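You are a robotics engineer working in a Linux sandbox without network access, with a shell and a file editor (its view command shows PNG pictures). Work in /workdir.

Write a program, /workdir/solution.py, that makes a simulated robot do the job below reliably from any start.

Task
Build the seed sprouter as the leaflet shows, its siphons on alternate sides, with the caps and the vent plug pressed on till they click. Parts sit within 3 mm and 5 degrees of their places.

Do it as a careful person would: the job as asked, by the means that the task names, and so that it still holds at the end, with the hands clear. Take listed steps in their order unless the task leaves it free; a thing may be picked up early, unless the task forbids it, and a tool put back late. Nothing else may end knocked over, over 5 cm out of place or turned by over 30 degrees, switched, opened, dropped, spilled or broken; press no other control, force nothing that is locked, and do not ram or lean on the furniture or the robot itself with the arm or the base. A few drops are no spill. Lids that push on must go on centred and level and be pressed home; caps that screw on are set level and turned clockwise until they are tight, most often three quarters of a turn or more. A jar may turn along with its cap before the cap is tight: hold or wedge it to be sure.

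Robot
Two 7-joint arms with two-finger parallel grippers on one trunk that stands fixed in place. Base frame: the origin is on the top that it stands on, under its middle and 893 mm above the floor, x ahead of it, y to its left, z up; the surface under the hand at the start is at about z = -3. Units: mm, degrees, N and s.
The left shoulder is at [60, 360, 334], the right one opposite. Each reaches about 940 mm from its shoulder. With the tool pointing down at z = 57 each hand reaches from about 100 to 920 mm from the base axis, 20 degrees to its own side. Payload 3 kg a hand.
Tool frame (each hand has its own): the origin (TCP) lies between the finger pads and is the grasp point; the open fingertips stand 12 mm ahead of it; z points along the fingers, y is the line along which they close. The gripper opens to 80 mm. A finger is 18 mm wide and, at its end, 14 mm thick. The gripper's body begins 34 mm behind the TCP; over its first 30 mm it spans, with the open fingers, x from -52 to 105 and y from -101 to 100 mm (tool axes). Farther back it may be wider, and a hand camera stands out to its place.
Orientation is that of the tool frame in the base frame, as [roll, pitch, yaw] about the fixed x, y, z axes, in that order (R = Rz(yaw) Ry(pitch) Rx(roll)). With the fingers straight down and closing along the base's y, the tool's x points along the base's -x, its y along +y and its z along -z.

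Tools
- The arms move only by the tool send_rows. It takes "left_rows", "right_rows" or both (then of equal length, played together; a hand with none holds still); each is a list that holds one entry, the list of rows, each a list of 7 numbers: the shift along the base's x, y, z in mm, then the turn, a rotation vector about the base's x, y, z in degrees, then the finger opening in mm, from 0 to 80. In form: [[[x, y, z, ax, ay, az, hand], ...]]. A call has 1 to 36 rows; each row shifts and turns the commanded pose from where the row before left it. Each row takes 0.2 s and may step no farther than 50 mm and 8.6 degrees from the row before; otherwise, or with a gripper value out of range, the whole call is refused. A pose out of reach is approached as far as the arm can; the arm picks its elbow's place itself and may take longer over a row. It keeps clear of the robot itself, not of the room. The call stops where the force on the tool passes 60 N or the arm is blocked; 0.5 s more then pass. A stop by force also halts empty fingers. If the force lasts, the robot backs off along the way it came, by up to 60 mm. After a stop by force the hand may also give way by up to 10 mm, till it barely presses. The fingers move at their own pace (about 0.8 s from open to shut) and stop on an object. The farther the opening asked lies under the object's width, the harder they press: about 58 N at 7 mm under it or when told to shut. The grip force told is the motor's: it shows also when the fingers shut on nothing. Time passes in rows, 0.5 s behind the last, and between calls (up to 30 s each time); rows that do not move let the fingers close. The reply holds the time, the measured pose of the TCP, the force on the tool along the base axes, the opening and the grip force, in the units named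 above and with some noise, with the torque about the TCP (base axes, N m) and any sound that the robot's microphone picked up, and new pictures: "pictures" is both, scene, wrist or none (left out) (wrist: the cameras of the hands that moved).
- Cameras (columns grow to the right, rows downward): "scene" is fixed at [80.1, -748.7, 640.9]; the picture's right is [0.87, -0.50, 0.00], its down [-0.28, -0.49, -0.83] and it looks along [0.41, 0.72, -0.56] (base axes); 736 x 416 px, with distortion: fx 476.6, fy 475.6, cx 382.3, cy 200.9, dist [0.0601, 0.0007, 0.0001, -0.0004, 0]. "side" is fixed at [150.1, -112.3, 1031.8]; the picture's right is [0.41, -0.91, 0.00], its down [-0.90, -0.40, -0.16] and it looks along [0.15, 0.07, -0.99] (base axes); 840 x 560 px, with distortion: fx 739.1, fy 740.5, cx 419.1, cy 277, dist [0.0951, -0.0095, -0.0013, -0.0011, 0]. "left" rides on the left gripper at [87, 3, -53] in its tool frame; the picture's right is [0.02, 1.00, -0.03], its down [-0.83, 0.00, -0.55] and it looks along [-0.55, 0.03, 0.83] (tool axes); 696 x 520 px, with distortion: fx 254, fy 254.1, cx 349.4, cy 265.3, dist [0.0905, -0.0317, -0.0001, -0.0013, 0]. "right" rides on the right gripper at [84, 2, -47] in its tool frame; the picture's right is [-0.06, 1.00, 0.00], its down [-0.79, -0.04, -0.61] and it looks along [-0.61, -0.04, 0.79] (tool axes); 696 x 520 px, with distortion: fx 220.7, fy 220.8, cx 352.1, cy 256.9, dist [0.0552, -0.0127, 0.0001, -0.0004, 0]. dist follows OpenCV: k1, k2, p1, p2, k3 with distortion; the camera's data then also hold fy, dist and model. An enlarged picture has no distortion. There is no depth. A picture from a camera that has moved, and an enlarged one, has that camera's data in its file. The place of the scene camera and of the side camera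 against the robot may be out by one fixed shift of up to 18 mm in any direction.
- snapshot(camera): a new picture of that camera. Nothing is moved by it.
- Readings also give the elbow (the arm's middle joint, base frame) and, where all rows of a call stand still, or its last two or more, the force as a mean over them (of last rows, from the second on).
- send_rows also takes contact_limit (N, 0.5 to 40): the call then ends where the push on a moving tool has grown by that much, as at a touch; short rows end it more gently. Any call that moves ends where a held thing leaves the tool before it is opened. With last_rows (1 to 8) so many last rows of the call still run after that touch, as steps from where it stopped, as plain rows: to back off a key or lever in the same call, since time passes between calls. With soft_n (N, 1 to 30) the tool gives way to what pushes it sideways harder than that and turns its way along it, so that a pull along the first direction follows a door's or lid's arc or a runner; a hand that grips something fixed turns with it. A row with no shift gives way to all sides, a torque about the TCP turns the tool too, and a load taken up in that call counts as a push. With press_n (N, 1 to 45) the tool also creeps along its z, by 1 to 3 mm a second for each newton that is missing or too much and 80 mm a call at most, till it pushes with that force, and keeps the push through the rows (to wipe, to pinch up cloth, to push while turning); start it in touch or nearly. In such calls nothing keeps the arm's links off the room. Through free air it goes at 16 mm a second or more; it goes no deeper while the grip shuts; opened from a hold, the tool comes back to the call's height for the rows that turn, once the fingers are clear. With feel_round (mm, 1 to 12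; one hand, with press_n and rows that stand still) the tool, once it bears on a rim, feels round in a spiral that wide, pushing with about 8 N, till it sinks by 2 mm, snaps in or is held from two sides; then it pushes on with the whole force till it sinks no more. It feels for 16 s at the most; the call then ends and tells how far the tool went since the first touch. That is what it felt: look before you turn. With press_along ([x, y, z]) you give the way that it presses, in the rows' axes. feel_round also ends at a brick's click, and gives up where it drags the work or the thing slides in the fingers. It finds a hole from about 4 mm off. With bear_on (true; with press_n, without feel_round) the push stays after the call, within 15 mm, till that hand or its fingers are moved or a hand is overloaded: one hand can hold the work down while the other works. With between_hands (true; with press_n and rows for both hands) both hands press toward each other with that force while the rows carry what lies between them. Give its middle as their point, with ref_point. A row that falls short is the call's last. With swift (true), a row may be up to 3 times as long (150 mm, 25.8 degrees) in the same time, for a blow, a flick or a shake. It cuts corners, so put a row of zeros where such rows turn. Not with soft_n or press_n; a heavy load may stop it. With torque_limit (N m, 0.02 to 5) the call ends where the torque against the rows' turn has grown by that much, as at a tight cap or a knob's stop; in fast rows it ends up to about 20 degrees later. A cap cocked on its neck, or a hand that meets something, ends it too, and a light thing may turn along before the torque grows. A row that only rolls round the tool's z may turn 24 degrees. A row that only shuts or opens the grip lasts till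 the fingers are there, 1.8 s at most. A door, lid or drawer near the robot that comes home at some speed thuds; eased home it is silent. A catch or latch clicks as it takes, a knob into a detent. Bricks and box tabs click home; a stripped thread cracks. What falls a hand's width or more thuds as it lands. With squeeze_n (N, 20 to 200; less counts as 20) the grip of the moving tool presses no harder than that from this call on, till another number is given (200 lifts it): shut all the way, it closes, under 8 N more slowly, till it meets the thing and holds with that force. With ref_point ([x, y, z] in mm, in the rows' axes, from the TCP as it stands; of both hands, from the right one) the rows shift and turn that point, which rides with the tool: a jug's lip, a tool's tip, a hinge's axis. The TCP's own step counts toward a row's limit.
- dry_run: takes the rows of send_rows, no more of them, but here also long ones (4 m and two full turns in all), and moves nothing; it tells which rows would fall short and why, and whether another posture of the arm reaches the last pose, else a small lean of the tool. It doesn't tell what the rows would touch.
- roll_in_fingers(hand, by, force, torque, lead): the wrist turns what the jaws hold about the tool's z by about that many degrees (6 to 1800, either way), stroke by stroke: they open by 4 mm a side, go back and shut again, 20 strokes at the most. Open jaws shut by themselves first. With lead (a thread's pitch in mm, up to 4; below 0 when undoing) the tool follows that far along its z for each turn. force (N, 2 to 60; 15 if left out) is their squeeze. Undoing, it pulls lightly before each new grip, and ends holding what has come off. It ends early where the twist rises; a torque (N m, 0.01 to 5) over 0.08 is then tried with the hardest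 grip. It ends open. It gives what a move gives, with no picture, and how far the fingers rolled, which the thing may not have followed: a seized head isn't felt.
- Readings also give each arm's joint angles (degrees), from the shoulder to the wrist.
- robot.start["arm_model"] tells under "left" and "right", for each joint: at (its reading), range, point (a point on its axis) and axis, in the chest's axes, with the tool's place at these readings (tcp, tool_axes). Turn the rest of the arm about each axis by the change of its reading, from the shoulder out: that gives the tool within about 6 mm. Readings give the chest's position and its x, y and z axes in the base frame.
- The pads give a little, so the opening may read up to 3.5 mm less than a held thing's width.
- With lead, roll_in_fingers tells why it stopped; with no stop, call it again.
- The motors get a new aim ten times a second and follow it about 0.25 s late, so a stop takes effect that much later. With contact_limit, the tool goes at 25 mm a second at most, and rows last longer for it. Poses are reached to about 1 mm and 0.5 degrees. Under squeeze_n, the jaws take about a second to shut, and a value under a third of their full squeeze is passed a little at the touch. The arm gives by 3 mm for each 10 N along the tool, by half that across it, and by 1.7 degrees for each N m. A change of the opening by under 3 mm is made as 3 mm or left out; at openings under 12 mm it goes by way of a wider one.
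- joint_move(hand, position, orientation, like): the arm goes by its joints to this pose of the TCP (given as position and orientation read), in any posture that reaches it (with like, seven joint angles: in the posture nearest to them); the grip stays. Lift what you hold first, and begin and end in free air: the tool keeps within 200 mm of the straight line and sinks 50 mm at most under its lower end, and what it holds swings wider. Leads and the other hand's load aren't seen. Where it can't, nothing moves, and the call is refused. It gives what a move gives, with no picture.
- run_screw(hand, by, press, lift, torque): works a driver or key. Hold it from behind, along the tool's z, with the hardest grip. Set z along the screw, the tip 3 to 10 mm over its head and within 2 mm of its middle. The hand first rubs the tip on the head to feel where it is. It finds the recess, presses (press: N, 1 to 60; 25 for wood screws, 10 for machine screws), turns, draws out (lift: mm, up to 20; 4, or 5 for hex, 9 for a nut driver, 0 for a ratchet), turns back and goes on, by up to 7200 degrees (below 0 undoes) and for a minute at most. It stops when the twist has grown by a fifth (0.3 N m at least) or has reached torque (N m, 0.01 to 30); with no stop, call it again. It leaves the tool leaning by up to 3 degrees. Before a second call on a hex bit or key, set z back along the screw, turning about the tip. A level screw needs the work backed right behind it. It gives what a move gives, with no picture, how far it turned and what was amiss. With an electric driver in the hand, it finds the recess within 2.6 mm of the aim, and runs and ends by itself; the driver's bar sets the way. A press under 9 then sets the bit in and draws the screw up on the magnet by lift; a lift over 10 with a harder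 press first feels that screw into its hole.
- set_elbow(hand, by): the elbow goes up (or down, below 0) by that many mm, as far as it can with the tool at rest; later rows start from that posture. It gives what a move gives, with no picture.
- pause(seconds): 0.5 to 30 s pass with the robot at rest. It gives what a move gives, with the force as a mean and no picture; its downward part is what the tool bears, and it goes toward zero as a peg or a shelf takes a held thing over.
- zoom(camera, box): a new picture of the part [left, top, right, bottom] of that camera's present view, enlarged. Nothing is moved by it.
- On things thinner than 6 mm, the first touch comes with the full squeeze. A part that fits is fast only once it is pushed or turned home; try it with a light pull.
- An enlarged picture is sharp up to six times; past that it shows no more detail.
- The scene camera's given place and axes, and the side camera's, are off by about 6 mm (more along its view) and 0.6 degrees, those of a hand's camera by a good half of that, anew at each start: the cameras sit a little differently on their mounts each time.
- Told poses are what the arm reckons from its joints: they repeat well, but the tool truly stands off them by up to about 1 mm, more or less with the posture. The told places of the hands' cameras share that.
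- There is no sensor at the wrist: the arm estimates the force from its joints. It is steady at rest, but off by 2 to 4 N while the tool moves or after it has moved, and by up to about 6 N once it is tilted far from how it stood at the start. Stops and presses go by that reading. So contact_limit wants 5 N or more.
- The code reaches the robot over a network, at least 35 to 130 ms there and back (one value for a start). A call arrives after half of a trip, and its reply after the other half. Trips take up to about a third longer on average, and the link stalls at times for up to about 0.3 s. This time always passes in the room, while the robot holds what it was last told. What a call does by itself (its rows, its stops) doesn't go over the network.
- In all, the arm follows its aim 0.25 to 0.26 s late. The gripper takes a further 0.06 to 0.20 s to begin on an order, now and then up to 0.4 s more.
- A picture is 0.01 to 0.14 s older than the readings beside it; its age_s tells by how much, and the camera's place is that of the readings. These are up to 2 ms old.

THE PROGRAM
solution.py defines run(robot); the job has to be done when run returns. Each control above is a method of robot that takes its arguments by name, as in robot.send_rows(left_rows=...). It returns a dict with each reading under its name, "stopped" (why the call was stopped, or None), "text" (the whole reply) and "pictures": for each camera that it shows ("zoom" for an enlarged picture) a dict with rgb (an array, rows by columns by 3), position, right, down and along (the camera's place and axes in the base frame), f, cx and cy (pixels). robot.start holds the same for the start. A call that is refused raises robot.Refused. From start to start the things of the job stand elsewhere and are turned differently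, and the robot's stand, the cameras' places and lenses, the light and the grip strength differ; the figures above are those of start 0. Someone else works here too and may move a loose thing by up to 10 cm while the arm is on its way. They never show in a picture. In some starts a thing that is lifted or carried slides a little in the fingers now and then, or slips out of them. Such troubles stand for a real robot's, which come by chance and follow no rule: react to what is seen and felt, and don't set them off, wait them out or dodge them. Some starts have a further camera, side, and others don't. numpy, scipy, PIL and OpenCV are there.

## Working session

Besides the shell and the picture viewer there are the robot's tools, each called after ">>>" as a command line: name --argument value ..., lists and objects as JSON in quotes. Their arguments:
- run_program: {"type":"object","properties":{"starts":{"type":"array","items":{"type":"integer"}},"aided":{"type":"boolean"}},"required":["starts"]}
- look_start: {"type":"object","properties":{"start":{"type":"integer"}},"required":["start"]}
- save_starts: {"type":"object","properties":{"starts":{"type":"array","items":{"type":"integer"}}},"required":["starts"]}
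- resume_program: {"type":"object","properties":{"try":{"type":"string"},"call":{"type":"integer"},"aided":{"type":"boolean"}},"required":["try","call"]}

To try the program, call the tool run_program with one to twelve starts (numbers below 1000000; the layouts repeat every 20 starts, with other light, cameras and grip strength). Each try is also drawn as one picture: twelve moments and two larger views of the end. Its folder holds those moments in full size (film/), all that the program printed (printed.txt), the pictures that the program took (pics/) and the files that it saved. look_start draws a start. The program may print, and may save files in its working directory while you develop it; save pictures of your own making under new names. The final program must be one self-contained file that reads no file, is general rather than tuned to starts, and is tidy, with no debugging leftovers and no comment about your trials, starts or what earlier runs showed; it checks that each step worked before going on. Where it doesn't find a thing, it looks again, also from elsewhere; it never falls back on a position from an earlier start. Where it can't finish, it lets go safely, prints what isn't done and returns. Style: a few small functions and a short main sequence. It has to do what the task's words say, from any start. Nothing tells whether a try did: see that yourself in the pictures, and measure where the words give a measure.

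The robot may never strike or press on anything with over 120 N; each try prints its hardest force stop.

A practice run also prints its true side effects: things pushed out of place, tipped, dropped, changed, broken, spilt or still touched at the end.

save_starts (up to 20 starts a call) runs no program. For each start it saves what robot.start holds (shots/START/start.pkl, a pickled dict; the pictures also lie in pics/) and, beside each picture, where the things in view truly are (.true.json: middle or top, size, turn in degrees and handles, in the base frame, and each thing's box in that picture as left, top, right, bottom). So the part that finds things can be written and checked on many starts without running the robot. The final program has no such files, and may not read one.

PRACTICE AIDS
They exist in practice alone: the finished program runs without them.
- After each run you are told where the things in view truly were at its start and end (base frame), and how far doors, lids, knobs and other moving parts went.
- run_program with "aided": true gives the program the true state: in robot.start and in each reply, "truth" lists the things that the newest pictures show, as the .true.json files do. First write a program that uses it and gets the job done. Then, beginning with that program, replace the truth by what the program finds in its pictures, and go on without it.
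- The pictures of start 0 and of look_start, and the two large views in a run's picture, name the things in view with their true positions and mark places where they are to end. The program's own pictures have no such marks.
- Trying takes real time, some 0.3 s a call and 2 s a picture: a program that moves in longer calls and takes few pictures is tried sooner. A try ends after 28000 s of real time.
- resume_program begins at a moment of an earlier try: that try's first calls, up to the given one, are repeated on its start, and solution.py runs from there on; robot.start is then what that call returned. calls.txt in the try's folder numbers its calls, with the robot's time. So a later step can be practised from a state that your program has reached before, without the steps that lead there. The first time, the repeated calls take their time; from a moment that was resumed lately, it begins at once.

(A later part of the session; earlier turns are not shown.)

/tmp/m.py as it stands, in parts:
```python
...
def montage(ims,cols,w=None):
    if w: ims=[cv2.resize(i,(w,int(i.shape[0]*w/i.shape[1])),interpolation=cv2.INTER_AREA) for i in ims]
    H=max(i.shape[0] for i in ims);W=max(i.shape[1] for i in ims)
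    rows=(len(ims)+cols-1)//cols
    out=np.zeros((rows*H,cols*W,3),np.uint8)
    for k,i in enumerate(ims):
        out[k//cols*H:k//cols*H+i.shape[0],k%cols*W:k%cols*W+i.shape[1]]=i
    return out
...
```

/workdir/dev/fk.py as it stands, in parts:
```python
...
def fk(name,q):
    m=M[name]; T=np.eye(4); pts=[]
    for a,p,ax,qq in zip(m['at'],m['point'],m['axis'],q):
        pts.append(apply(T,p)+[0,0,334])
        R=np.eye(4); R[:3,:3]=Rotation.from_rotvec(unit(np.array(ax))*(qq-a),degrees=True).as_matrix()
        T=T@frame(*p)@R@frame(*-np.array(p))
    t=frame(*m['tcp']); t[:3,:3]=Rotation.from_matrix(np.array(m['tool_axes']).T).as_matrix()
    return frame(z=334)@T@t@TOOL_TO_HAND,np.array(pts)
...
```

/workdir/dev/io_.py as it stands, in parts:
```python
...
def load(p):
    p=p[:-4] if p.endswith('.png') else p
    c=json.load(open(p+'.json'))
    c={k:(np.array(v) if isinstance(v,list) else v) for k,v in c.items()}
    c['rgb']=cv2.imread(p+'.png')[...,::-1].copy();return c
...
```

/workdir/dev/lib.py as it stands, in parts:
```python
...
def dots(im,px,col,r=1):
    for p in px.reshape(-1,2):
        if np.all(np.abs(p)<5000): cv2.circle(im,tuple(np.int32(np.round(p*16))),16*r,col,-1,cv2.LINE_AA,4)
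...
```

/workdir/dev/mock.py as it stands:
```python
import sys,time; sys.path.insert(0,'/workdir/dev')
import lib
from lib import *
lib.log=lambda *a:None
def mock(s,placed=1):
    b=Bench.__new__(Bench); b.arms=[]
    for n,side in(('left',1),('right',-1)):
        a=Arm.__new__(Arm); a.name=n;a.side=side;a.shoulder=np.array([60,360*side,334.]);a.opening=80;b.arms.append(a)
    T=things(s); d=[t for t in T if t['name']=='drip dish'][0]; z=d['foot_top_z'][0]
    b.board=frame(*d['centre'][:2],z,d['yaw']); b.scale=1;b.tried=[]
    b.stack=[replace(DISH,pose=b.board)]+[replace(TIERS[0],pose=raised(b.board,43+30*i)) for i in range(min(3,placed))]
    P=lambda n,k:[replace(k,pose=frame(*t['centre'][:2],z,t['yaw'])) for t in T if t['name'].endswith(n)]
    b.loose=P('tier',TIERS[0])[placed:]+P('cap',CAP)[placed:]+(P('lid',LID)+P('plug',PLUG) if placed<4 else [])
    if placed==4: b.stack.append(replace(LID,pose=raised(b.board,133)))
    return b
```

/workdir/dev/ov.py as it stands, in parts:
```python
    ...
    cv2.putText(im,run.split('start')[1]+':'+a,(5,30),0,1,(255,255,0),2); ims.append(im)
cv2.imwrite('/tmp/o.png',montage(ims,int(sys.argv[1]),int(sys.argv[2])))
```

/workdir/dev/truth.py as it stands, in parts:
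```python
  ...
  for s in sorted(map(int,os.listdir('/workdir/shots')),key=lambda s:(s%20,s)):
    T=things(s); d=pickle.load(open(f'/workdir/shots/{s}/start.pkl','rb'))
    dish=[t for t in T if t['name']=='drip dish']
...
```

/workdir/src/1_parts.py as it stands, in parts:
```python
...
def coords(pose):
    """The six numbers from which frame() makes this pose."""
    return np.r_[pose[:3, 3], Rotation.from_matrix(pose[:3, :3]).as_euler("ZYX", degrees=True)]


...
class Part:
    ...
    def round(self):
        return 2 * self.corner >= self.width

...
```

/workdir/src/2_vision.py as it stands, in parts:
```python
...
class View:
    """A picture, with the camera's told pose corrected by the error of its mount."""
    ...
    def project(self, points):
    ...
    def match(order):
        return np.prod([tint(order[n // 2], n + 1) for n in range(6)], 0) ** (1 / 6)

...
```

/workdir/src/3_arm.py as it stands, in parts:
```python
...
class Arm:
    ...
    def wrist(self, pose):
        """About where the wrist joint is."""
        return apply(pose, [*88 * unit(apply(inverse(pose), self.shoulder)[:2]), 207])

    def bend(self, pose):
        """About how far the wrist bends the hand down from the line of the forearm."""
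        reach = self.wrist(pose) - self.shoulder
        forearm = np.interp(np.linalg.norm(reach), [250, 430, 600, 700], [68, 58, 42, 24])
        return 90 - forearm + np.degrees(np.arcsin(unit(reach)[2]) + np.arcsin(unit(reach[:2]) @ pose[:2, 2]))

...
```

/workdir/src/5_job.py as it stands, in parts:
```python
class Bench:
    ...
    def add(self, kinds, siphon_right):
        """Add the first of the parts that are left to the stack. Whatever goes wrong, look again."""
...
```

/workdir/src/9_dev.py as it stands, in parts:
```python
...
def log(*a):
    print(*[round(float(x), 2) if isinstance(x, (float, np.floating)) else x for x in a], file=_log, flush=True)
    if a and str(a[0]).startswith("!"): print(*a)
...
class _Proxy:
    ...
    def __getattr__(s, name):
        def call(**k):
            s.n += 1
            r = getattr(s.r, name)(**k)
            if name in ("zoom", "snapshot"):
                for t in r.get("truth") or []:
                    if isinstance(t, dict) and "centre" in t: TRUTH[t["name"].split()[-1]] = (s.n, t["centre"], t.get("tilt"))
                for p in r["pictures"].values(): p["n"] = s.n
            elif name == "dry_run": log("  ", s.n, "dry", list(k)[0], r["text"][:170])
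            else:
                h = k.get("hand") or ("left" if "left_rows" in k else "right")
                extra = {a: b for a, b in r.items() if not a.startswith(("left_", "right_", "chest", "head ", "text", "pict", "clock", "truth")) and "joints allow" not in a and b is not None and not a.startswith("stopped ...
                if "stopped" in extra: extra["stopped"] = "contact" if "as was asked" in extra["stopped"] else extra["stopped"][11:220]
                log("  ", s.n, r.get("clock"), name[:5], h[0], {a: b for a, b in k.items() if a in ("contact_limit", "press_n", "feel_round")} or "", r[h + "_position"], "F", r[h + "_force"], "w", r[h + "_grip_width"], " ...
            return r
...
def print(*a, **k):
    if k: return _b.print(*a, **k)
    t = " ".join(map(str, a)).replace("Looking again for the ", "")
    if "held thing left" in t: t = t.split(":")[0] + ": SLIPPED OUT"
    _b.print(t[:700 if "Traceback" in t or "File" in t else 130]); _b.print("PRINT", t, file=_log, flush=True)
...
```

>>> run_program --starts '[102,106,107,0,3,4,9,12]' --aided true

```text
start 102: the program ran to its end; ended at 953 s after 486 calls; force stops 0; side effects: none; picture: runs/023_start102/film.png
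truly, at the start (base frame, mm): sprouting tier middle [346.0, -332.0, 17.0], turned 179.0 degrees; sprouting tier middle [394.0, 84.0, 17.0], turned -76.0 degrees; sprouting tier middle [422.0, 224.0, 17.0], turned 17.0 degrees; sprouter lid middle [355.0, -194.0, 12.0], turned 8.0 degrees; siphon cap middle [273.0, 172.0, 8.0], turned -169.0 degrees; siphon cap middle [262.0, 114.0, 8.0], turned 81.0 degrees; siphon cap middle [210.0, -214.0, 8.0], turned -146.0 degrees; vent plug middle [214.0, -345.0, 12.0], turned 102.0 degrees; sprouter leaflet middle [598.0, -100.0, 119.0], turned -97.0 degrees; drip dish middle [352.0, -55.0, 24.0], turned -96.0 degrees; sprouter kit board middle [322.0, -51.0, 0.0], turned -96.0 degrees
truly, at the end (base frame, mm): sprouting tier middle [352.0, -56.0, 60.0], turned -97.0 degrees; sprouting tier middle [352.0, -57.0, 90.0], turned 83.0 degrees; sprouting tier middle [353.0, -58.0, 120.0], turned -97.0 degrees; sprouter lid middle [352.0, -57.0, 145.0], turned -7.0 degrees; siphon cap middle [349.0, -82.0, 61.0], turned -70.0 degrees; siphon cap middle [355.0, -31.0, 90.0], turned 101.0 degrees; siphon cap middle [350.0, -83.0, 120.0], turned -126.0 degrees; vent plug middle [352.0, -57.0, 160.0], turned 71.0 degrees; misting bottle middle [315.0, 517.0, 105.0], turned 164.0 degrees
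truly, parts that move: misting bottle trigger turns from 0 (shut) to 20 (open) degrees: -0 at the start, -0 to -0 on the way, -0 at the end
DROP plug [284. -96.  24.]
plug: test drop
DROP plug [218. -73.  21.]
plug: test drop
! ASIDE plug 90 [200. -70.  -0. 167.   0.   0.] [240.  -0.   0. 180.   0.   0.]
DROP plug [240.   1.  22.]
plug: test drop
! ASIDE plug 180 [211.   9.  -1.  50.   0.   0.] [291. -60.  13.  -0. -73.   0.]
! ASIDE plug 90 [277. -60.  -1.  -0.  -0.   0.] [280.   0.   0.  45.   0.   0.]
The sprouter is built.

start 106: the program ran to its end; ended at 850 s after 440 calls; force stops 0; side effects: none; picture: runs/023_start106/film.png
truly, at the start (base frame, mm): sprouting tier middle [338.0, -268.0, 18.0], turned 89.0 degrees; sprouting tier middle [376.0, 186.0, 18.0], turned -16.0 degrees; sprouting tier middle [358.0, 27.0, 18.0], turned 78.0 degrees; sprouter lid middle [320.0, -415.0, 13.0], turned -141.0 degrees; siphon cap middle [237.0, 101.0, 9.0], turned 0.0 degrees; siphon cap middle [233.0, 19.0, 9.0], turned 23.0 degrees; siphon cap middle [207.0, -283.0, 9.0], turned -96.0 degrees; vent plug middle [176.0, -390.0, 11.0], turned 115.0 degrees; sprouter leaflet middle [552.0, -138.0, 123.0], turned -96.0 degrees; drip dish middle [324.0, -116.0, 24.0], turned -95.0 degrees; sprouter kit board middle [295.0, -114.0, 1.0], turned -95.0 degrees
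truly, at the end (base frame, mm): sprouting tier middle [324.0, -116.0, 60.0], turned -95.0 degrees; sprouting tier middle [324.0, -116.0, 89.0], turned 85.0 degrees; sprouting tier middle [324.0, -116.0, 118.0], turned -95.0 degrees; sprouter lid middle [325.0, -117.0, 143.0], turned -5.0 degrees; siphon cap middle [322.0, -142.0, 60.0], turned 82.0 degrees; siphon cap middle [326.0, -91.0, 90.0], turned -57.0 degrees; siphon cap middle [322.0, -142.0, 119.0], turned -57.0 degrees; vent plug middle [325.0, -117.0, 158.0], turned 135.0 degrees; misting bottle trigger middle [301.0, 446.0, 176.0], turned to -0.0 degrees (shut 0.0, open 20.0); misting bottle middle [272.0, 454.0, 106.0], turned 165.0 degrees
truly, parts that move: misting bottle trigger turns from 0 (shut) to 20 (open) degrees: -0 at the start, -0 to -0 on the way, -0 at the end
DROP plug [ 46. -20. 170.]
plug: test drop
DROP plug [ 15.  -5. 171.]
plug: test drop
DROP plug [ 12.  -5. 183.]
plug: test drop
The sprouter is built.

start 107: the program ran to its end; ended at 776 s after 395 calls; force stops 0; side effects: none; picture: runs/023_start107/film.png
truly, at the start (base frame, mm): sprouting tier middle [384.0, -205.0, 23.0], turned 100.0 degrees; sprouting tier middle [321.0, 238.0, 23.0], turned 83.0 degrees; sprouting tier middle [341.0, 105.0, 23.0], turned 94.0 degrees; sprouter lid middle [393.0, -353.0, 18.0], turned -120.0 degrees; siphon cap middle [200.0, 126.0, 14.0], turned -76.0 degrees; siphon cap middle [222.0, 68.0, 14.0], turned 47.0 degrees; siphon cap middle [280.0, -225.0, 14.0], turned 10.0 degrees; vent plug middle [294.0, -366.0, 18.0], turned -80.0 degrees; sprouter leaflet middle [554.0, 38.0, 126.0], turned -80.0 degrees; drip dish middle [341.0, -54.0,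 29.0], turned -80.0 degrees; sprouter kit board middle [313.0, -59.0, 6.0], turned -80.0 degrees
truly, at the end (base frame, mm): sprouting tier middle [341.0, -55.0, 65.0], turned -79.0 degrees; sprouting tier middle [341.0, -55.0, 94.0], turned 101.0 degrees; sprouting tier middle [340.0, -56.0, 124.0], turned -79.0 degrees; sprouter lid middle [339.0, -56.0, 148.0], turned -79.0 degrees; siphon cap middle [346.0, -79.0, 66.0], turned -156.0 degrees; siphon cap middle [336.0, -30.0, 95.0], turned -31.0 degrees; siphon cap middle [345.0, -81.0, 124.0], turned 69.0 degrees; vent plug middle [339.0, -56.0, 163.0], turned -114.0 degrees
truly, parts that move: misting bottle trigger turns from 0 (shut) to 20 (open) degrees: -0 at the start, -0 to -0 on the way, -0 at the end
DROP plug [194. -67.  56.]
plug: test drop
DROP plug [154. -54.  91.]
plug: test drop
DROP plug [  0.  -1. 191.]
plug: test drop
The sprouter is built.

start 0: the program ran to its end; ended at 951 s after 489 calls; force stops 0; side effects: none; picture: runs/023_start0/film.png
truly, at the start (base frame, mm): sprouting tier middle [425.0, -354.0, 24.0], turned 74.0 degrees; sprouting tier middle [393.0, -183.0, 24.0], turned -159.0 degrees; sprouting tier middle [316.0, 273.0, 24.0], turned 95.0 degrees; sprouter lid middle [346.0, 120.0, 19.0], turned -173.0 degrees; siphon cap middle [231.0, 124.0, 14.0], turned 105.0 degrees; siphon cap middle [226.0, 91.0, 14.0], turned 44.0 degrees; siphon cap middle [284.0, -218.0, 14.0], turned -168.0 degrees; vent plug middle [323.0, -354.0, 17.0], turned 9.0 degrees; sprouter leaflet middle [565.0, -15.0, 124.0], turned -81.0 degrees
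truly, at the end (base frame, mm): sprouting tier middle [350.0, -47.0, 67.0], turned -80.0 degrees; sprouting tier middle [350.0, -47.0, 96.0], turned 100.0 degrees; sprouting tier middle [350.0, -48.0, 126.0], turned -80.0 degrees; sprouter lid middle [351.0, -49.0, 151.0], turned -170.0 degrees; siphon cap middle [354.0, -73.0, 67.0], turned 135.0 degrees; siphon cap middle [345.0, -22.0, 97.0], turned -26.0 degrees; siphon cap middle [355.0, -74.0, 127.0], turned -104.0 degrees; vent plug middle [351.0, -49.0, 167.0], turned 42.0 degrees; misting bottle trigger middle [188.0, 492.0, 182.0], turned to -0.0 degrees (shut 0.0, open 20.0); misting bottle middle [158.0, 492.0, 112.0], turned 179.0 degrees
truly, parts that move: misting bottle trigger turns from 0 (shut) to 20 (open) degrees: -0 at the start, -0 to -0 on the way, -0 at the end
green tier: the green tier is no longer where it was
DROP plug [115. -31. 120.]
plug: test drop
! ASIDE plug 90 [ 112.  -50.    1. -102.   -0.   -0.] [ 160. -115.    0.   -0.    0.    0.]
DROP plug [ 157. -111.   20.]
plug: test drop
DROP plug [  1. -13. 205.]
plug: test drop
The sprouter is built.

start 3: the program ran to its end; ended at 1135 s after 564 calls; force stops 0; side effects: none; picture: runs/023_start3/film.png
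truly, at the start (base frame, mm): sprouting tier middle [432.0, -335.0, 17.0], turned -47.0 degrees; sprouting tier middle [401.0, -187.0, 17.0], turned 113.0 degrees; sprouting tier middle [329.0, 125.0, 17.0], turned 105.0 degrees; sprouter lid middle [297.0, 261.0, 12.0], turned 93.0 degrees; siphon cap middle [191.0, 143.0, 8.0], turned 97.0 degrees; siphon cap middle [213.0, 75.0, 8.0], turned 17.0 degrees; siphon cap middle [278.0, -225.0, 8.0], turned -60.0 degrees; vent plug middle [294.0, -328.0, 10.0], turned -68.0 degrees; sprouter leaflet middle [568.0, -25.0, 118.0], turned -77.0 degrees; drip dish middle [342.0, -36.0, 24.0], turned -77.0 degrees; sprouter kit board middle [314.0, -42.0, 0.0], turned -77.0 degrees
truly, at the end (base frame, mm): sprouting tier middle [343.0, -35.0, 59.0], turned -76.0 degrees; sprouting tier middle [343.0, -34.0, 89.0], turned 104.0 degrees; sprouting tier middle [343.0, -33.0, 118.0], turned -76.0 degrees; sprouter lid middle [343.0, -33.0, 143.0], turned 104.0 degrees; siphon cap middle [350.0, -60.0, 60.0], turned -179.0 degrees; siphon cap middle [337.0, -9.0, 89.0], turned -62.0 degrees; siphon cap middle [349.0, -58.0, 119.0], turned -12.0 degrees; vent plug middle [343.0, -33.0, 158.0], turned 171.0 degrees; misting bottle trigger middle [144.0, 491.0, 175.0], turned to -0.0 degrees (shut 0.0, open 20.0)
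truly, parts that move: misting bottle trigger turns from 0 (shut) to 20 (open) degrees: -0 at the start, -0 to -0 on the way, -0 at the end
DROP plug [ -1.  -0. 181.]
plug: test drop
DROP plug [ -0.  -1. 173.]
plug: test drop
DROP plug [ 185. -116.   49.]
plug: test drop
! ASIDE plug 180 [182. -88.   0.  51.  -0.  -0.] [ 288. -123.   13.  -45.  -73.   -0.]
plug: the right arm stopped in row 20 (right hand): the arm was blocked (forearm on something outside); the commanded pose is now 
! ASIDE plug 180 [181. -88.   0.  40.  -0.  -0.] [  69. -115.   13.  180.  -73.    0.]
! ASIDE plug 90 [  82. -116.   -0.  179.    0.    0.] [200. -60.   0.  -0.   0.   0.]
The sprouter is built.

start 4: the program ran to its end; ended at 690 s after 344 calls; force stops 0; side effects: sp vent was dropped, not set down; picture: runs/023_start4/film.png
truly, at the start (base frame, mm): sprouting tier middle [404.0, 180.0, 23.0], turned 90.0 degrees; sprouting tier middle [360.0, -135.0, 23.0], turned -80.0 degrees; sprouting tier middle [431.0, 321.0, 23.0], turned -90.0 degrees; sprouter lid middle [325.0, -285.0, 18.0], turned -102.0 degrees; siphon cap middle [286.0, 225.0, 13.0], turned -23.0 degrees; siphon cap middle [287.0, 168.0, 13.0], turned -132.0 degrees; siphon cap middle [243.0, -119.0, 13.0], turned -86.0 degrees; vent plug middle [207.0, -254.0, 17.0], turned -99.0 degrees; misting bottle trigger middle [371.0, 591.0, 181.0], turned to -0.0 degrees (shut 0.0, open 20.0); sprouter leaflet middle [579.0, 13.0, 127.0], turned -99.0 degrees; misting bottle middle [342.0, 601.0, 111.0], turned 161.0 degrees; drip dish middle [356.0, 29.0, 29.0], turned -99.0 degrees; sprouter kit board middle [327.0, 33.0, 6.0], turned -99.0 degrees
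truly, at the end (base frame, mm): sprouting tier middle [356.0, 29.0, 65.0], turned -99.0 degrees; sprouting tier middle [356.0, 30.0, 95.0], turned 81.0 degrees; sprouting tier middle [355.0, 29.0, 125.0], turned -99.0 degrees; sprouter lid middle [355.0, 30.0, 149.0], turned -99.0 degrees; siphon cap middle [352.0, 3.0, 66.0], turned -23.0 degrees; siphon cap middle [359.0, 55.0, 96.0], turned -133.0 degrees; siphon cap middle [351.0, 4.0, 125.0], turned -107.0 degrees; vent plug middle [350.0, -56.0, 15.0], turned 79.0 degrees; misting bottle middle [342.0, 601.0, 111.0], turned 161.0 degrees
truly, parts that move: misting bottle trigger turns from 0 (shut) to 20 (open) degrees: -0 at the start, -0 to -0 on the way, -0 at the end
DROP plug [ 45. -16. 171.]
plug: test drop
plug: no arm can take the plug
plug: no arm can take the plug
plug: no arm can take the plug
Not done: the plug could not be fitted. Still to be fitted: plug.

start 9: the program ran to its end; ended at 1022 s after 478 calls; force stops 0; side effects: none; picture: runs/023_start9/film.png
truly, at the start (base frame, mm): sprouting tier middle [416.0, 33.0, 20.0], turned 75.0 degrees; sprouting tier middle [357.0, -276.0, 20.0], turned -3.0 degrees; sprouting tier middle [439.0, 182.0, 20.0], turned 63.0 degrees; sprouter lid middle [297.0, -421.0, 15.0], turned 71.0 degrees; siphon cap middle [299.0, 97.0, 10.0], turned 87.0 degrees; siphon cap middle [289.0, 30.0, 10.0], turned -69.0 degrees; siphon cap middle [213.0, -245.0, 10.0], turned 7.0 degrees; vent plug middle [191.0, -369.0, 13.0], turned -99.0 degrees; sprouter leaflet middle [564.0, -220.0, 120.0], turned -100.0 degrees; misting bottle middle [362.0, 458.0, 108.0], turned 160.0 degrees; drip dish middle [359.0, -114.0, 26.0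], turned -100.0 degrees
truly, at the end (base frame, mm): sprouting tier middle [360.0, -114.0, 63.0], turned -100.0 degrees; sprouting tier middle [360.0, -115.0, 93.0], turned 80.0 degrees; sprouting tier middle [359.0, -115.0, 123.0], turned -100.0 degrees; sprouter lid middle [359.0, -114.0, 147.0], turned 80.0 degrees; siphon cap middle [355.0, -140.0, 63.0], turned 84.0 degrees; siphon cap middle [364.0, -89.0, 93.0], turned -72.0 degrees; siphon cap middle [355.0, -141.0, 123.0], turned 52.0 degrees; vent plug middle [98.0, 274.0, 6.0], turned -82.0 degrees; misting bottle middle [362.0, 458.0, 108.0], turned 160.0 degrees; sprouter leaflet middle [564.0, -220.0, 120.0], turned -100.0 degrees
truly, parts that move: misting bottle trigger turns from 0 (shut) to 20 (open) degrees: -0 at the start, -0 to -0 on the way, -0 at the end
lid: the lid is no longer where it was
DROP plug [  0.  -1. 180.]
plug: test drop
! ASIDE plug 180 [  0.  -2. 161.  90.   0.  -0.] [ -69. -115.   13.    0.  -73.   -0.]
plug: the plug is no longer where it was
DROP plug [  0.  -8. 185.]
plug: test drop
plug: the plug was not found
Not done: the plug could not be fitted. Still to be fitted: plug.

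start 12: the program ran to its end; ended at 961 s after 474 calls; force stops 0; side effects: none; picture: runs/023_start12/film.png
truly, at the start (base frame, mm): sprouting tier middle [374.0, 200.0, 19.0], turned 79.0 degrees; sprouting tier middle [303.0, -79.0, 19.0], turned 66.0 degrees; sprouting tier middle [391.0, 351.0, 19.0], turned -103.0 degrees; sprouter lid middle [248.0, -241.0, 14.0], turned -172.0 degrees; siphon cap middle [268.0, 274.0, 9.0], turned -90.0 degrees; siphon cap middle [250.0, 226.0, 9.0], turned -99.0 degrees; siphon cap middle [184.0, -79.0, 9.0], turned 96.0 degrees; vent plug middle [168.0, -182.0, 12.0], turned -29.0 degrees; misting bottle trigger middle [366.0, 628.0, 177.0], turned to -0.0 degrees (shut 0.0, open 20.0); sprouter leaflet middle [527.0, -89.0, 124.0], turned -100.0 degrees; misting bottle middle [338.0, 639.0, 107.0], turned 158.0 degrees; drip dish middle [317.0, 67.0, 25.0], turned -102.0 degrees; sprouter kit board middle [288.0, 74.0, 2.0], turned -102.0 degrees
truly, at the end (base frame, mm): sprouting tier middle [318.0, 67.0, 61.0], turned -102.0 degrees; sprouting tier middle [318.0, 67.0, 90.0], turned 78.0 degrees; sprouting tier middle [317.0, 68.0, 120.0], turned -102.0 degrees; sprouter lid middle [316.0, 69.0, 145.0], turned 168.0 degrees; siphon cap middle [312.0, 42.0, 62.0], turned -179.0 degrees; siphon cap middle [323.0, 92.0, 91.0], turned -171.0 degrees; siphon cap middle [312.0, 43.0, 121.0], turned 180.0 degrees; vent plug middle [316.0, 69.0, 160.0], turned 90.0 degrees
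truly, parts that move: misting bottle trigger turns from 0 (shut) to 20 (open) degrees: -0 at the start, -0 to -0 on the way, -0 at the end
purple tier: the purple tier is no longer where it was
DROP plug [191. -64.  90.]
plug: test drop
DROP plug [115. -38. 110.]
plug: test drop
DROP plug [101. -33. 101.]
plug: test drop
! ASIDE plug 90 [ 97. -50.   0. -98.  -0.  -0.] [160. -60.   0. -45.   0.   0.]
The sprouter is built.
```

```bash
cd /workdir && n=$(grep -n 'blocked' runs/023_start3/log.txt | head -1 | cut -d: -f1); sed -n "$((n-18)),$((n+8))p" runs/023_start3/log.txt | grep -v -E 'genexpr|measure_held' | cut -c1-200; grep -A1 'fit fallen plug' runs/023_start4/log.txt | head -2 | cut -c1-200; grep -B6 'no longer' runs/023_start9/log.txt | tail -7 | cut -c1-200; grep -h 'GAP plug' runs/023*/log.txt | cut -c1-90
```

```text
TRUTH (403, [299.0, -232.0, 10.0], 180)
   404 774.4 send_ r  [469.7, -470.7, 400.5] F [-2.1, 1.9, 0.3] w 79.8 q [-14 -24   0 133   0  70 -14] 
   405 775.2 joint r  [470.0, -470.0, 400.5] F [-2.4, 1.5, 0.2] w 79.8 q [-14 -24   0 133   0  70 -14] 
   406 dry right_rows every row is in reach
PLAN plug right [  0.52  -0.    17.82 180.   -28.     0.  ]
! ASIDE plug 180 [182. -88.   0.  51.  -0.  -0.] [ 288. -123.   13.  -45.  -73.   -0.]
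PRINT ! ASIDE plug 180 [182. -88.   0.  51.  -0.  -0.] [ 288. -123.   13.  -45.  -73.   -0.]
   407 780.9 send_ r  [299.6, -232.8, 76.6] F [-2.6, -1.0, 1.6] w 79.8 q [  52    1  -31  164   33   39 -163] 
fit refind plug [408] score 0.8 q 0.84 [ 300.15 -232.98   -1.48  -25.71   -0.      0.  ] d [ 1.5  -0.25 -0.   -0.02  0.    0.  ] 108.15
   409 782.6 send_ r  [299.6, -232.8, 76.5] F [-2.6, -1.2, 1.5] w 37.4 q [  52    1  -31  164   33   39 -163] 
   410 784.3 send_ r  [300.9, -233.4, 46.2] F [-1.6, 0.8, 0.6] w 37.4 q [  52    9  -28  161   44   38 -172] 
   411 786.1 send_ r {'contact_limit': 12} [301.0, -233.1, 17.3] F [-1.2, -1.5, 2.8] w 37.4 q [  49   17  -24  158   53   36 -180] 
fit refind plug [408, 412] score 0.84 q 0.82 [ 299.51 -232.81   -2.01  -25.71   -0.      0.  ] d [-0.65 -0.12 -0.54  0.   -0.    0.  ] 108.15
   413 787.9 send_ r  [300.8, -233.0, 16.2] F [-2.4, -2.1, 2.1] w 22.2 q [  49   17  -23  158   53   36 -180] 
   415 789.6 send_ r  [300.7, -233.4, 36.5] F [-2.1, -0.4, 0.4] w 22.2 q [  50   12  -26  160   47   37 -175] 
   416 794.9 send_ r  [289.3, -332.8, 46.1] F [-3.1, 0.9, -1.2] w 22.2 q [112  50 -64 159  39  52 -60] {'stopped': 'row 20 (right hand): the arm was blocked (forearm on something outside); the command
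   417 796.3 send_ r  [289.1, -332.7, 65.7] F [-0.6, 2.4, 0.5] w 22.2 q [116  49 -69 160  36  54 -59] {'hardest press of base, trunk or arm so far': '37 N', 'stops so far': 1}
   418 800.8 send_ r  [300.0, -233.0, 62.1] F [-3.2, -0.5, 0.7] w 22.2 q [ 101   21  -73  160   58   52 -181] {'hardest press of base, trunk or arm so far': '37 N', 'stops so far': 1}
SLID plug [ 0.2   0.18  0.15  0.    0.   -0.  ] 22.2
   420 802.4 send_ r  [300.0, -233.1, 46.3] F [-2.5, -1.2, 2.3] w 22.2 q [  94   25  -66  159   62   52 -185] {'hardest press of base, trunk or arm so far': '37 N', 'stops so far': 1}
   421 804.7 send_ r {'contact_limit': 12} [300.3, -232.9, 15.9] F [-2.3, -0.6, 7.1] w 22.2 q [  87   32  -56  156   70   53 -190] {'stopped': 'contact', 'hardest press of base, trunk or arm so far': 
fit fallen plug [311, 313] score 0.81 q 0.79 0 [349.95 -55.65  -3.77 -98.64   0.    -0.  ] d [-3.58 -0.02 -9.42 -0.   -0.   -0.  ]
TRUTH (313, [350.0, -56.0, 15.0], 180)
   369 747.8 send_ r  [357.6, -113.5, 241.1] F [0.2, 0.9, 1.9] w 79.6 q [  44   -8  -13  140   18   69 -147] 
fit refind plug [370] score 0.64 q 0.53 [ 356.83 -114.25  163.33  -10.46    0.     -0.  ] d [-0.48 -0.38  0.   -0.01  0.   -0.  ] 109.53
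   371 749.7 send_ r  [357.6, -113.6, 241.1] F [0.1, 1.0, 1.9] w 37.8 q [  44   -8  -13  140   18   69 -147] 
   372 751.3 send_ r  [356.9, -114.1, 210.9] F [1.0, 1.4, 1.7] w 37.8 q [  45   -5  -13  142   19   65 -149] 
   373 753.2 send_ r {'contact_limit': 12} [357.6, -113.9, 181.3] F [0.5, 2.8, 1.8] w 37.8 q [  45   -1  -13  143   21   61 -151] 
fit refind plug [370, 374] score 0.53 q 0.44 [ 356.44 -114.16  161.66  -10.46    0.     -0.  ] d [-0.4   0.01 -1.67 -0.    0.   -0.  ] 109.53
PRINT plug: the plug is no longer where it was
GAP plug [ 0.31 -0.48  2.22 -0.04 -0.08 -0.09] 0 [ 1.  -0.1  1.6]
GAP plug [ 0.35 -0.15 -2.2  -0.07 -0.16  0.06] 0 [-3.7 -0.9  1.2]
GAP plug [-0.07  0.11  0.44 -0.4   0.3  -0.  ] 0 [-1.3  2.7  2.4]
GAP plug [ 0.41  0.04  2.68  0.19  0.03 -0.15] 1 [-0.8 -0.1 -1.8]
GAP plug [ 0.9   0.55  1.07 -0.14  0.04  0.01] 1 [-0.5  0.1 -0.7]
GAP plug [ 0.51 -0.69  1.8  -0.02  0.07  0.01] 0 [-2.2 -1.5  1.7]
GAP plug [ 0.6  -0.51  0.86 -0.5   0.   -0.57] 0 [-0.7  3.4  1.9]
GAP plug [ 0.61 -0.86  3.48  1.17  0.17 -1.29] 0 [-2.  -1.3  3.6]
GAP plug [-0.08 -0.08 -0.62  0.09  0.21 -0.21] 0 [-2.3 -0.6  7.1]
GAP plug [ 0.21 -1.02 -1.64 -0.67 -0.15 -0.4 ] 0 [ 1.   0.5 -0.7]
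GAP plug [ 0.27  0.29 -0.21 -0.11  0.01 -0.21] 0 [0.5 0.5 1.9]
GAP plug [ 0.7   0.46  1.71  0.4  -0.41  0.05] 0 [-0.7  0.6  0.4]
```

```bash
cd /workdir && cat > dev/elbow.py <<'E'
import sys; sys.path.insert(0,'/workdir/dev')
from fk import *
b=mock(2); R=[]
for pat in sys.argv[1:]:
  for f in sorted(glob.glob(f'runs/{pat}*/log.txt')):
    plan=''
    for l in open(f):
        if l.startswith('PLAN'): plan=' '.join(l.split()[1:])
        m=re.match(r'\s+(\d+) [\d.]+ \w+ ([lr]) .* q \[([^\]]*)\]',l)
        if m:
            arm=b.arms[m[2]=='r']; q=np.array(m[3].split(),float); P,pts=fk(arm.name,q)
            R.append((f[5:-8],plan,m[1],q.astype(int).tolist(),round(np.hypot(*pts[3,:2]-[25,0])),round(np.linalg.norm(arm.wrist(P)-arm.shoulder)),round(arm.bend(P))))
for k,n in ((4,'mast'),(5,'stretch'),(6,'bend')):
    print(n); seen=set()
    for r in sorted(R,key=lambda r:r[k]):
        if r[:2] not in seen and len(seen)<8: seen.add(r[:2]); print('  ',*r)
E
python3 dev/elbow.py 021 022 023
```

```text
mast
   023_start0 plug left [ 11.7 0.3 17.82 -144. -28. 0. ] 366 [-67, -51, 137, 112, 10, 38, 105] 81 530 38
   023_start3 plug left [ 0.6 0.09 16.92 -90. -15. 0. ] 497 [-85, -58, 141, 90, 59, 58, -137] 81 600 41
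   021_start103 cap left [ 0. 0. 15. -100. 0. 0.] 172 [-73, -56, 104, 105, 50, 104, -14] 82 542 83
   023_start3 plug right [ 0.52 -0. 17.82 180. -28. 0. ] 416 [112, 50, -64, 159, 39, 52, -60] 86 284 42
   023_start12  15 [-66, -50, 115, 83, -10, 95, -69] 88 635 101
   022_start12  15 [-65, -50, 115, 84, -10, 95, -69] 89 632 101
   021_start102  15 [-68, -47, 119, 83, -13, 95, -66] 93 634 100
   022_start102  15 [-68, -47, 119, 83, -13, 95, -66] 93 634 100
stretch
   022_start9 plug right [ 0.52 -0. 16.9 180. -28. 0. ] 474 [-25, -5, 31, 171, 74, 31, -153] 352 191 7
   021_start104 cap left [ 0. 0. 15. 20. 0. 0.] 145 [-8, -3, 55, 173, 20, 9, -51] 307 215 9
   022_start4 cap left [ 0. 0. 15. 20. 0. 0.] 162 [-9, -4, 55, 173, 20, 9, -49] 305 215 9
   022_start3 plug right [ 0. 0. 23.84 160. 0. 0. ] 382 [-4, -4, 40, 173, 15, 9, -63] 320 216 9
   023_start4 cap left [ 0. 0. 15. 18. 0. 0.] 162 [-6, -3, 51, 173, 17, 9, -52] 310 216 9
   023_start9 lid right [ 0.09 0. 26.88 0. 15. 0. ] 264 [-29, -25, 17, 173, 12, 46, -5] 309 217 46
   021_start101 lid right [ 0. 0. 24.91 120. 0. 0. ] 269 [3, -3, 16, 173, 5, 10, -13] 348 218 10
   021_start109 lid right [ 0.09 0. 26.87 0. 15. 0. ] 236 [-17, -9, 3, 173, 3, 31, 1] 371 218 31
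bend
   022_start9 plug right [ 0.52 -0. 16.9 180. -28. 0. ] 478 [-25, 14, 29, 164, 88, 20, -173] 428 215 -8
   021_start104 cap left [ 0. 0. 15. 20. 0. 0.] 149 [20, 18, 2, 161, -77, 0, 21] 358 236 -6
   021_start108 cap left [ 0. 0. 15. 60. 0. 0.] 101 [-58, -27, 136, 158, 89, 18, -40] 164 246 -6
   021_start104 cap right [ 0. 0. 15. -160. 0. 0.] 197 [-46, -36, 123, 159, 93, 30, -113] 167 242 -5
   022_start3 plug right [ 0. 0. 23.84 160. 0. 0. ] 386 [12, 17, 1, 162, -71, 0, 1] 381 238 -5
   022_start4 cap left [ 0. 0. 15. 20. 0. 0.] 166 [16, 18, 6, 161, -76, 2, 22] 364 238 -5
   022_start4 cap right [ 0. 0. 15. -160. 0. 0.] 229 [-77, -21, 149, 159, 82, 10, -109] 179 245 -5
   023_start4 cap left [ 0. 0. 15. 18. 0. 0.] 166 [14, 17, 8, 161, -76, 2, 17] 366 238 -5
```

```bash
cd /workdir && grep -l "hardest press" runs/*/log.txt; python3 - <<'E'
import sys; sys.path.insert(0,'/workdir/dev')
from fk import *
for q in ([112,50,-64,159,39,52,-60],[-67,-51,137,112,10,38,105],[-85,-58,141,90,59,58,-137],[-66,-50,115,83,-10,95,-69]):
    P,p=fk('right',q); print(coords(P).round(),'elbow',p[3].round(),'wrist',p[5].round())
E
grep -E '^   (49[4-9]|50[01]) ' runs/023_start3/log.txt | cut -c1-130;  grep -E '^   ([0-9]|[1-4][0-9]) ' runs/023_start12/log.txt | cut -c1-130; sed -n 1,3p runs/023_start3/calls.txt; ls runs/023_start3/film
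```

```text
runs/023_start3/log.txt
[ 292. -323.   44.   60.   43.    0.] elbow [ 29. -86. 509.] wrist [ 280. -191.  226.]
[308. 171.  31. -34. -28.   1.] elbow [  1. -77. 486.] wrist [195. 142. 224.]
[331. 253.  22. 167. -14.  -1.] elbow [ 85. -55. 447.] wrist [306. 194. 238.]
[401. 136. 339. 119.  58.  -2.] elbow [ 21. -88. 510.] wrist [247. 231. 473.]
   494 986.9 send_ l  [330.0, -243.9, 60.1] F [-0.2, 0.1, 0.3] w 21.6 q [ -85  -52  141   93   54   59 -134] {'hardest press of ba
   496 988.5 send_ l  [330.3, -244.7, 45.8] F [0.7, 0.6, 2.3] w 21.6 q [ -85  -53  142   92   54   58 -135] {'hardest press of bas
   497 991.0 send_ l {'contact_limit': 12} [329.9, -243.6, 15.2] F [0.5, 0.5, 1.9] w 21.6 q [ -85  -58  141   90   59   58 -137] {
   498 992.4 send_ l  [329.9, -243.6, 15.1] F [0.8, 0.0, 1.0] w 32.6 q [ -85  -58  141   90   59   58 -137] {'hardest press of bas
   499 994.0 send_ l  [329.4, -243.7, 75.4] F [1.0, 0.5, 0.5] w 32.6 q [ -82  -52  137   93   55   62 -135] {'hardest press of bas
   500 999.7 send_ l  [322.9, 155.1, 306.2] F [-0.3, 0.5, 0.5] w 32.6 q [-46 -46  68 132  31 106 -21] {'hardest press of base, tru
   501 1001.5 send_ l  [322.9, 155.1, 306.1] F [-0.2, 0.4, 0.5] w 80.0 q [-46 -46  68 132  31 106 -21] {'hardest press of base, tr
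   3 2.3 send_ l  [470.1, 470.0, 400.3] F [-1.0, 1.2, -1.2] w 80.1 q [-24 -24   8 133   3  70 -18] 
   4 6.3 send_ r  [470.5, -470.3, 400.1] F [0.3, 0.0, 0.4] w 80.1 q [ 11 -26 -23 132 -10  71  -5] 
   5 8.3 send_ l  [419.8, 280.0, 310.4] F [-0.1, -0.4, -0.1] w 80.1 q [ -3 -34  14 154  13  55 -43] 
   7 10.4 send_ l  [399.8, 59.0, 299.8] F [0.7, 0.3, -1.6] w 80.1 q [ -9 -27  52 143  20  47  26] 
   9 12.7 send_ l  [430.7, -20.4, 300.5] F [0.4, 0.4, 1.3] w 80.1 q [-28  -1  71 124  13  57  80] 
   11 16.6 send_ l  [430.1, 170.4, 300.2] F [0.5, 0.1, 0.7] w 80.1 q [-15 -22  42 140   8  64 -50] 
   13 20.4 send_ l  [420.5, 49.9, 329.0] F [0.4, 0.2, -2.1] w 80.1 q [ -1 -29  47 150 -33  28 -95] 
   15 22.7 send_ l  [400.7, -130.1, 328.8] F [-0.3, 4.3, 0.7] w 80.1 q [-66 -50 115  83 -10  95 -69] 
   17 24.7 send_ l  [360.0, -39.4, 329.5] F [0.0, 1.5, 0.2] w 80.1 q [-54 -31 103 104   5  93 -47] 
   19 29.8 send_ l  [389.4, -2.8, 326.5] F [-0.4, 2.2, 1.8] w 80.1 q [-72 -38  99 100  34 111  -6] 
   21 32.5 send_ l  [346.7, -6.6, 166.6] F [-0.8, 2.9, 1.3] w 80.1 q [-69 -45 109 114  43  93 -11] 
   23 35.0 send_ l  [398.8, 108.8, 236.7] F [-1.4, 2.1, 0.8] w 80.1 q [-70 -40  94 121  35  97 -16] 
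   25 37.2 send_ l  [356.7, 49.7, 153.5] F [-0.3, 0.8, 0.1] w 80.1 q [-70 -44 106 122  43  89 -15] 
   27 41.9 send_ l  [469.6, 469.8, 399.1] F [0.1, -1.0, -0.4] w 80.1 q [-71 -37  46 132  26  76 -38] 
   28 44.3 joint l  [469.8, 470.5, 399.9] F [0.7, 0.2, 0.2] w 80.1 q [-15 -24   0 133   0  70 -15] 
   29 46.4 send_ r  [420.1, -279.2, 309.6] F [-0.7, -1.9, -0.1] w 80.1 q [ 28 -34 -16 154  -8  54 -25] 
   31 48.5 send_ r  [401.2, -58.9, 299.4] F [-0.8, -1.9, 0.5] w 80.1 q [ 28 -17  14 144  -3  45  44] 
   33 50.9 send_ r  [431.3, 20.1, 300.1] F [-0.2, -1.7, -2.1] w 80.1 q [ 25   0  17 124  12  57  81] 
   35 54.8 send_ r  [430.6, -170.3, 299.5] F [1.3, -1.1, 1.6] w 80.1 q [ 23 -16   5 140  -5  63 -38] 
   37 58.5 send_ r  [421.4, -50.3, 329.8] F [1.3, -4.0, 0.4] w 80.1 q [ 35 -19  12 147 -56  40 -80] 
   39 60.8 send_ r  [400.3, 130.4, 329.2] F [0.5, -4.2, 1.4] w 80.1 q [ 52  34  25  79 -53 115 -42] 
   41 62.7 send_ r  [361.1, 40.2, 329.4] F [2.9, -1.4, 0.0] w 80.1 q [ 35  12  26 103 -20  98 -23] 
   43 68.1 send_ r  [355.5, 88.4, 173.9] F [0.9, -1.5, 1.1] w 80.1 q [ 34  29  19 101   4  82  23] 
   45 73.5 send_ r  [470.5, -470.0, 399.6] F [1.1, 1.0, 0.0] w 80.1 q [  0 -24 -13 133  -6  70 -10] 
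   46 74.8 joint r  [470.3, -469.9, 400.0] F [0.1, -1.1, 0.5] w 80.1 q [-15 -24   0 133   0  70 -15] 
   47 79.2 send_ l  [407.8, 31.3, 343.7] F [1.7, 0.6, -0.1] w 80.1 q [  2 -21  39 137  11  51  23] 
   49 82.3 send_ l  [394.7, 270.0, 307.6] F [-0.7, 0.8, 0.6] w 80.1 q [ -6 -11  18 132   5  93   1] 
1 0.1 s snapshot
2 0.3 s snapshot
3 3.8 s send_rows
00_0s.png
01_42s.png
02_81s.png
03_120s.png
04_173s.png
05_243s.png
06_385s.png
07_539s.png
08_716s.png
09_838s.png
10_980s.png
11_1135s.png
```

View /workdir/runs/023_start3/film.png

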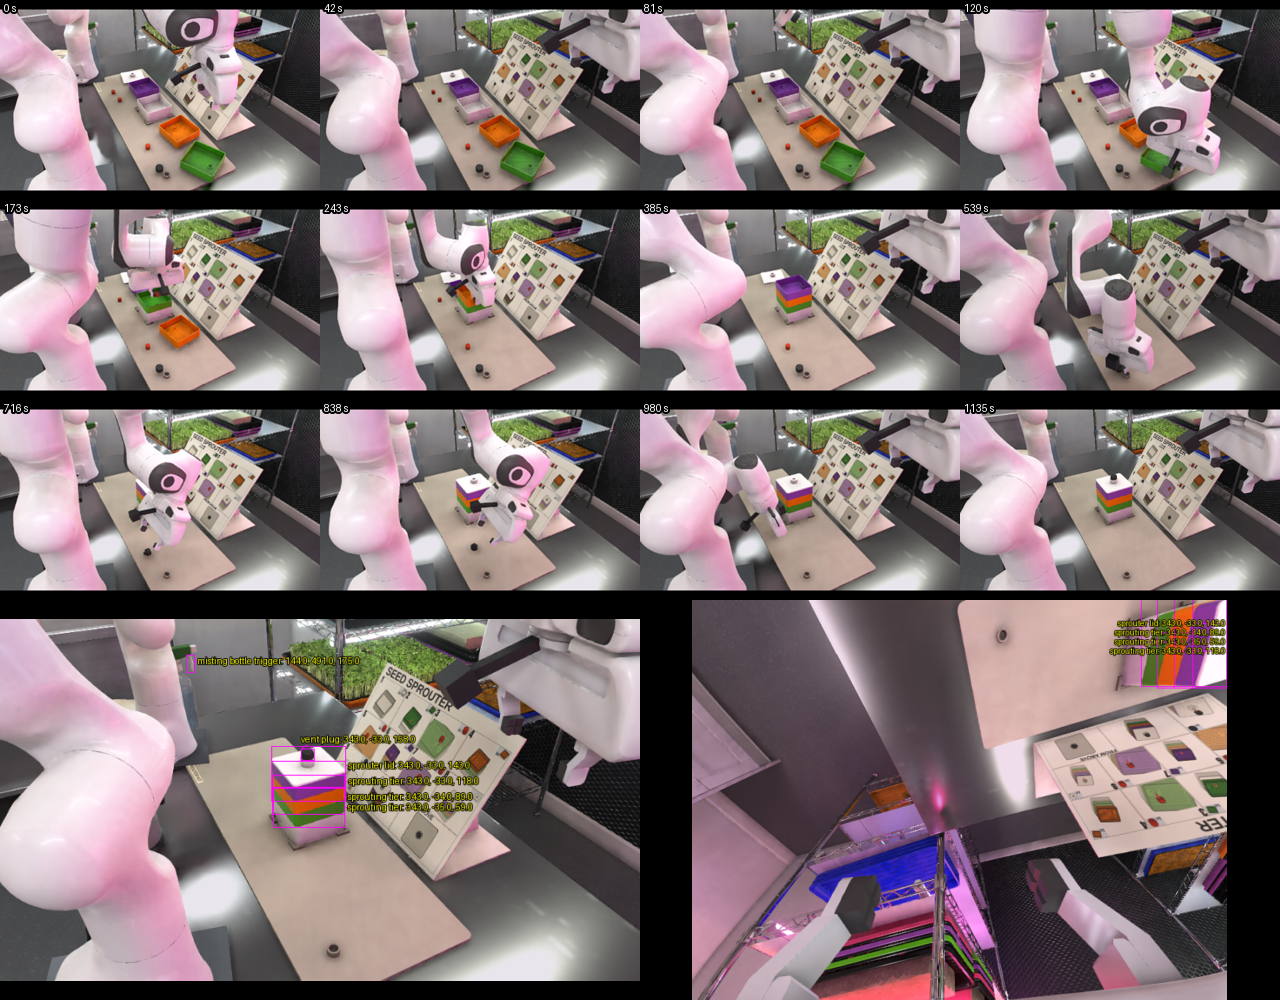

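```bash
cd /workdir && python3 - <<'E'
import sys; sys.path.insert(0,'/workdir/dev')
from fk import *
ims=[]
for s in range(20):
    d=pickle.load(open(f'shots/{s}/start.pkl','rb'))
    p=d['pictures']['scene']; v=View(p,np.eye(4)); im=p['rgb'][...,::-1].copy()
    dots(im,v.project(np.array([[25,0,z] for z in range(0,900,50)])),(0,255,255),2)
    cv2.putText(im,f"{s} {'S' if 'side' in d['pictures'] else ''}",(5,30),0,1,(255,255,0),2); ims.append(cv2.resize(im,(640,380)))
    print(s,np.round(p['position']),np.round(d['pictures']['side']['position']) if 'side' in d['pictures'] else '')
cv2.imwrite('/tmp/o.png',montage(ims,4,450))
E
```

```text
0 [  80. -749.  641.] [ 150. -112. 1032.]
1 [160. 683. 711.] [ 94.  77. 998.]
2 [484. 614. 664.] [ 73.  82. 971.]
3 [ 181. -805.  614.] [ -12. -120.  995.]
4 [150. 816. 697.] [  59.   99. 1052.]
5 [418. 574. 738.] [ -952. -2291.  1160.]
6 [384. 586. 712.] [ -11.  -86. 1029.]
7 [-89.   2. 870.] [ 532.  -36. 1055.]
8 [773.  28. 885.] [  2. -91. 991.]
9 [109. 634. 697.] [ 327.  109. 1070.]
10 [ 233. -768.  725.] [   1.  -90. 1013.]
11 [744. 189. 931.] [ -69.   -3. 1029.]
12 [592. 613. 866.] [   7.  198. 1050.]
13 [ 310. -673.  857.] [ -55.  -91. 1024.]
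14 [  0. 675. 836.] [-68.  37. 995.]
15 [  96. -793.  641.] [ 151.   60. 1067.]
16 [ 151. -621.  833.] [  8. -35. 979.]
17 [391. 605. 650.] [  60. -147. 1004.]
18 [ 191. -771.  625.] [-152.  -32. 1285.]
19 [  55. -644.  777.] [ 18. -12. 976.]
```

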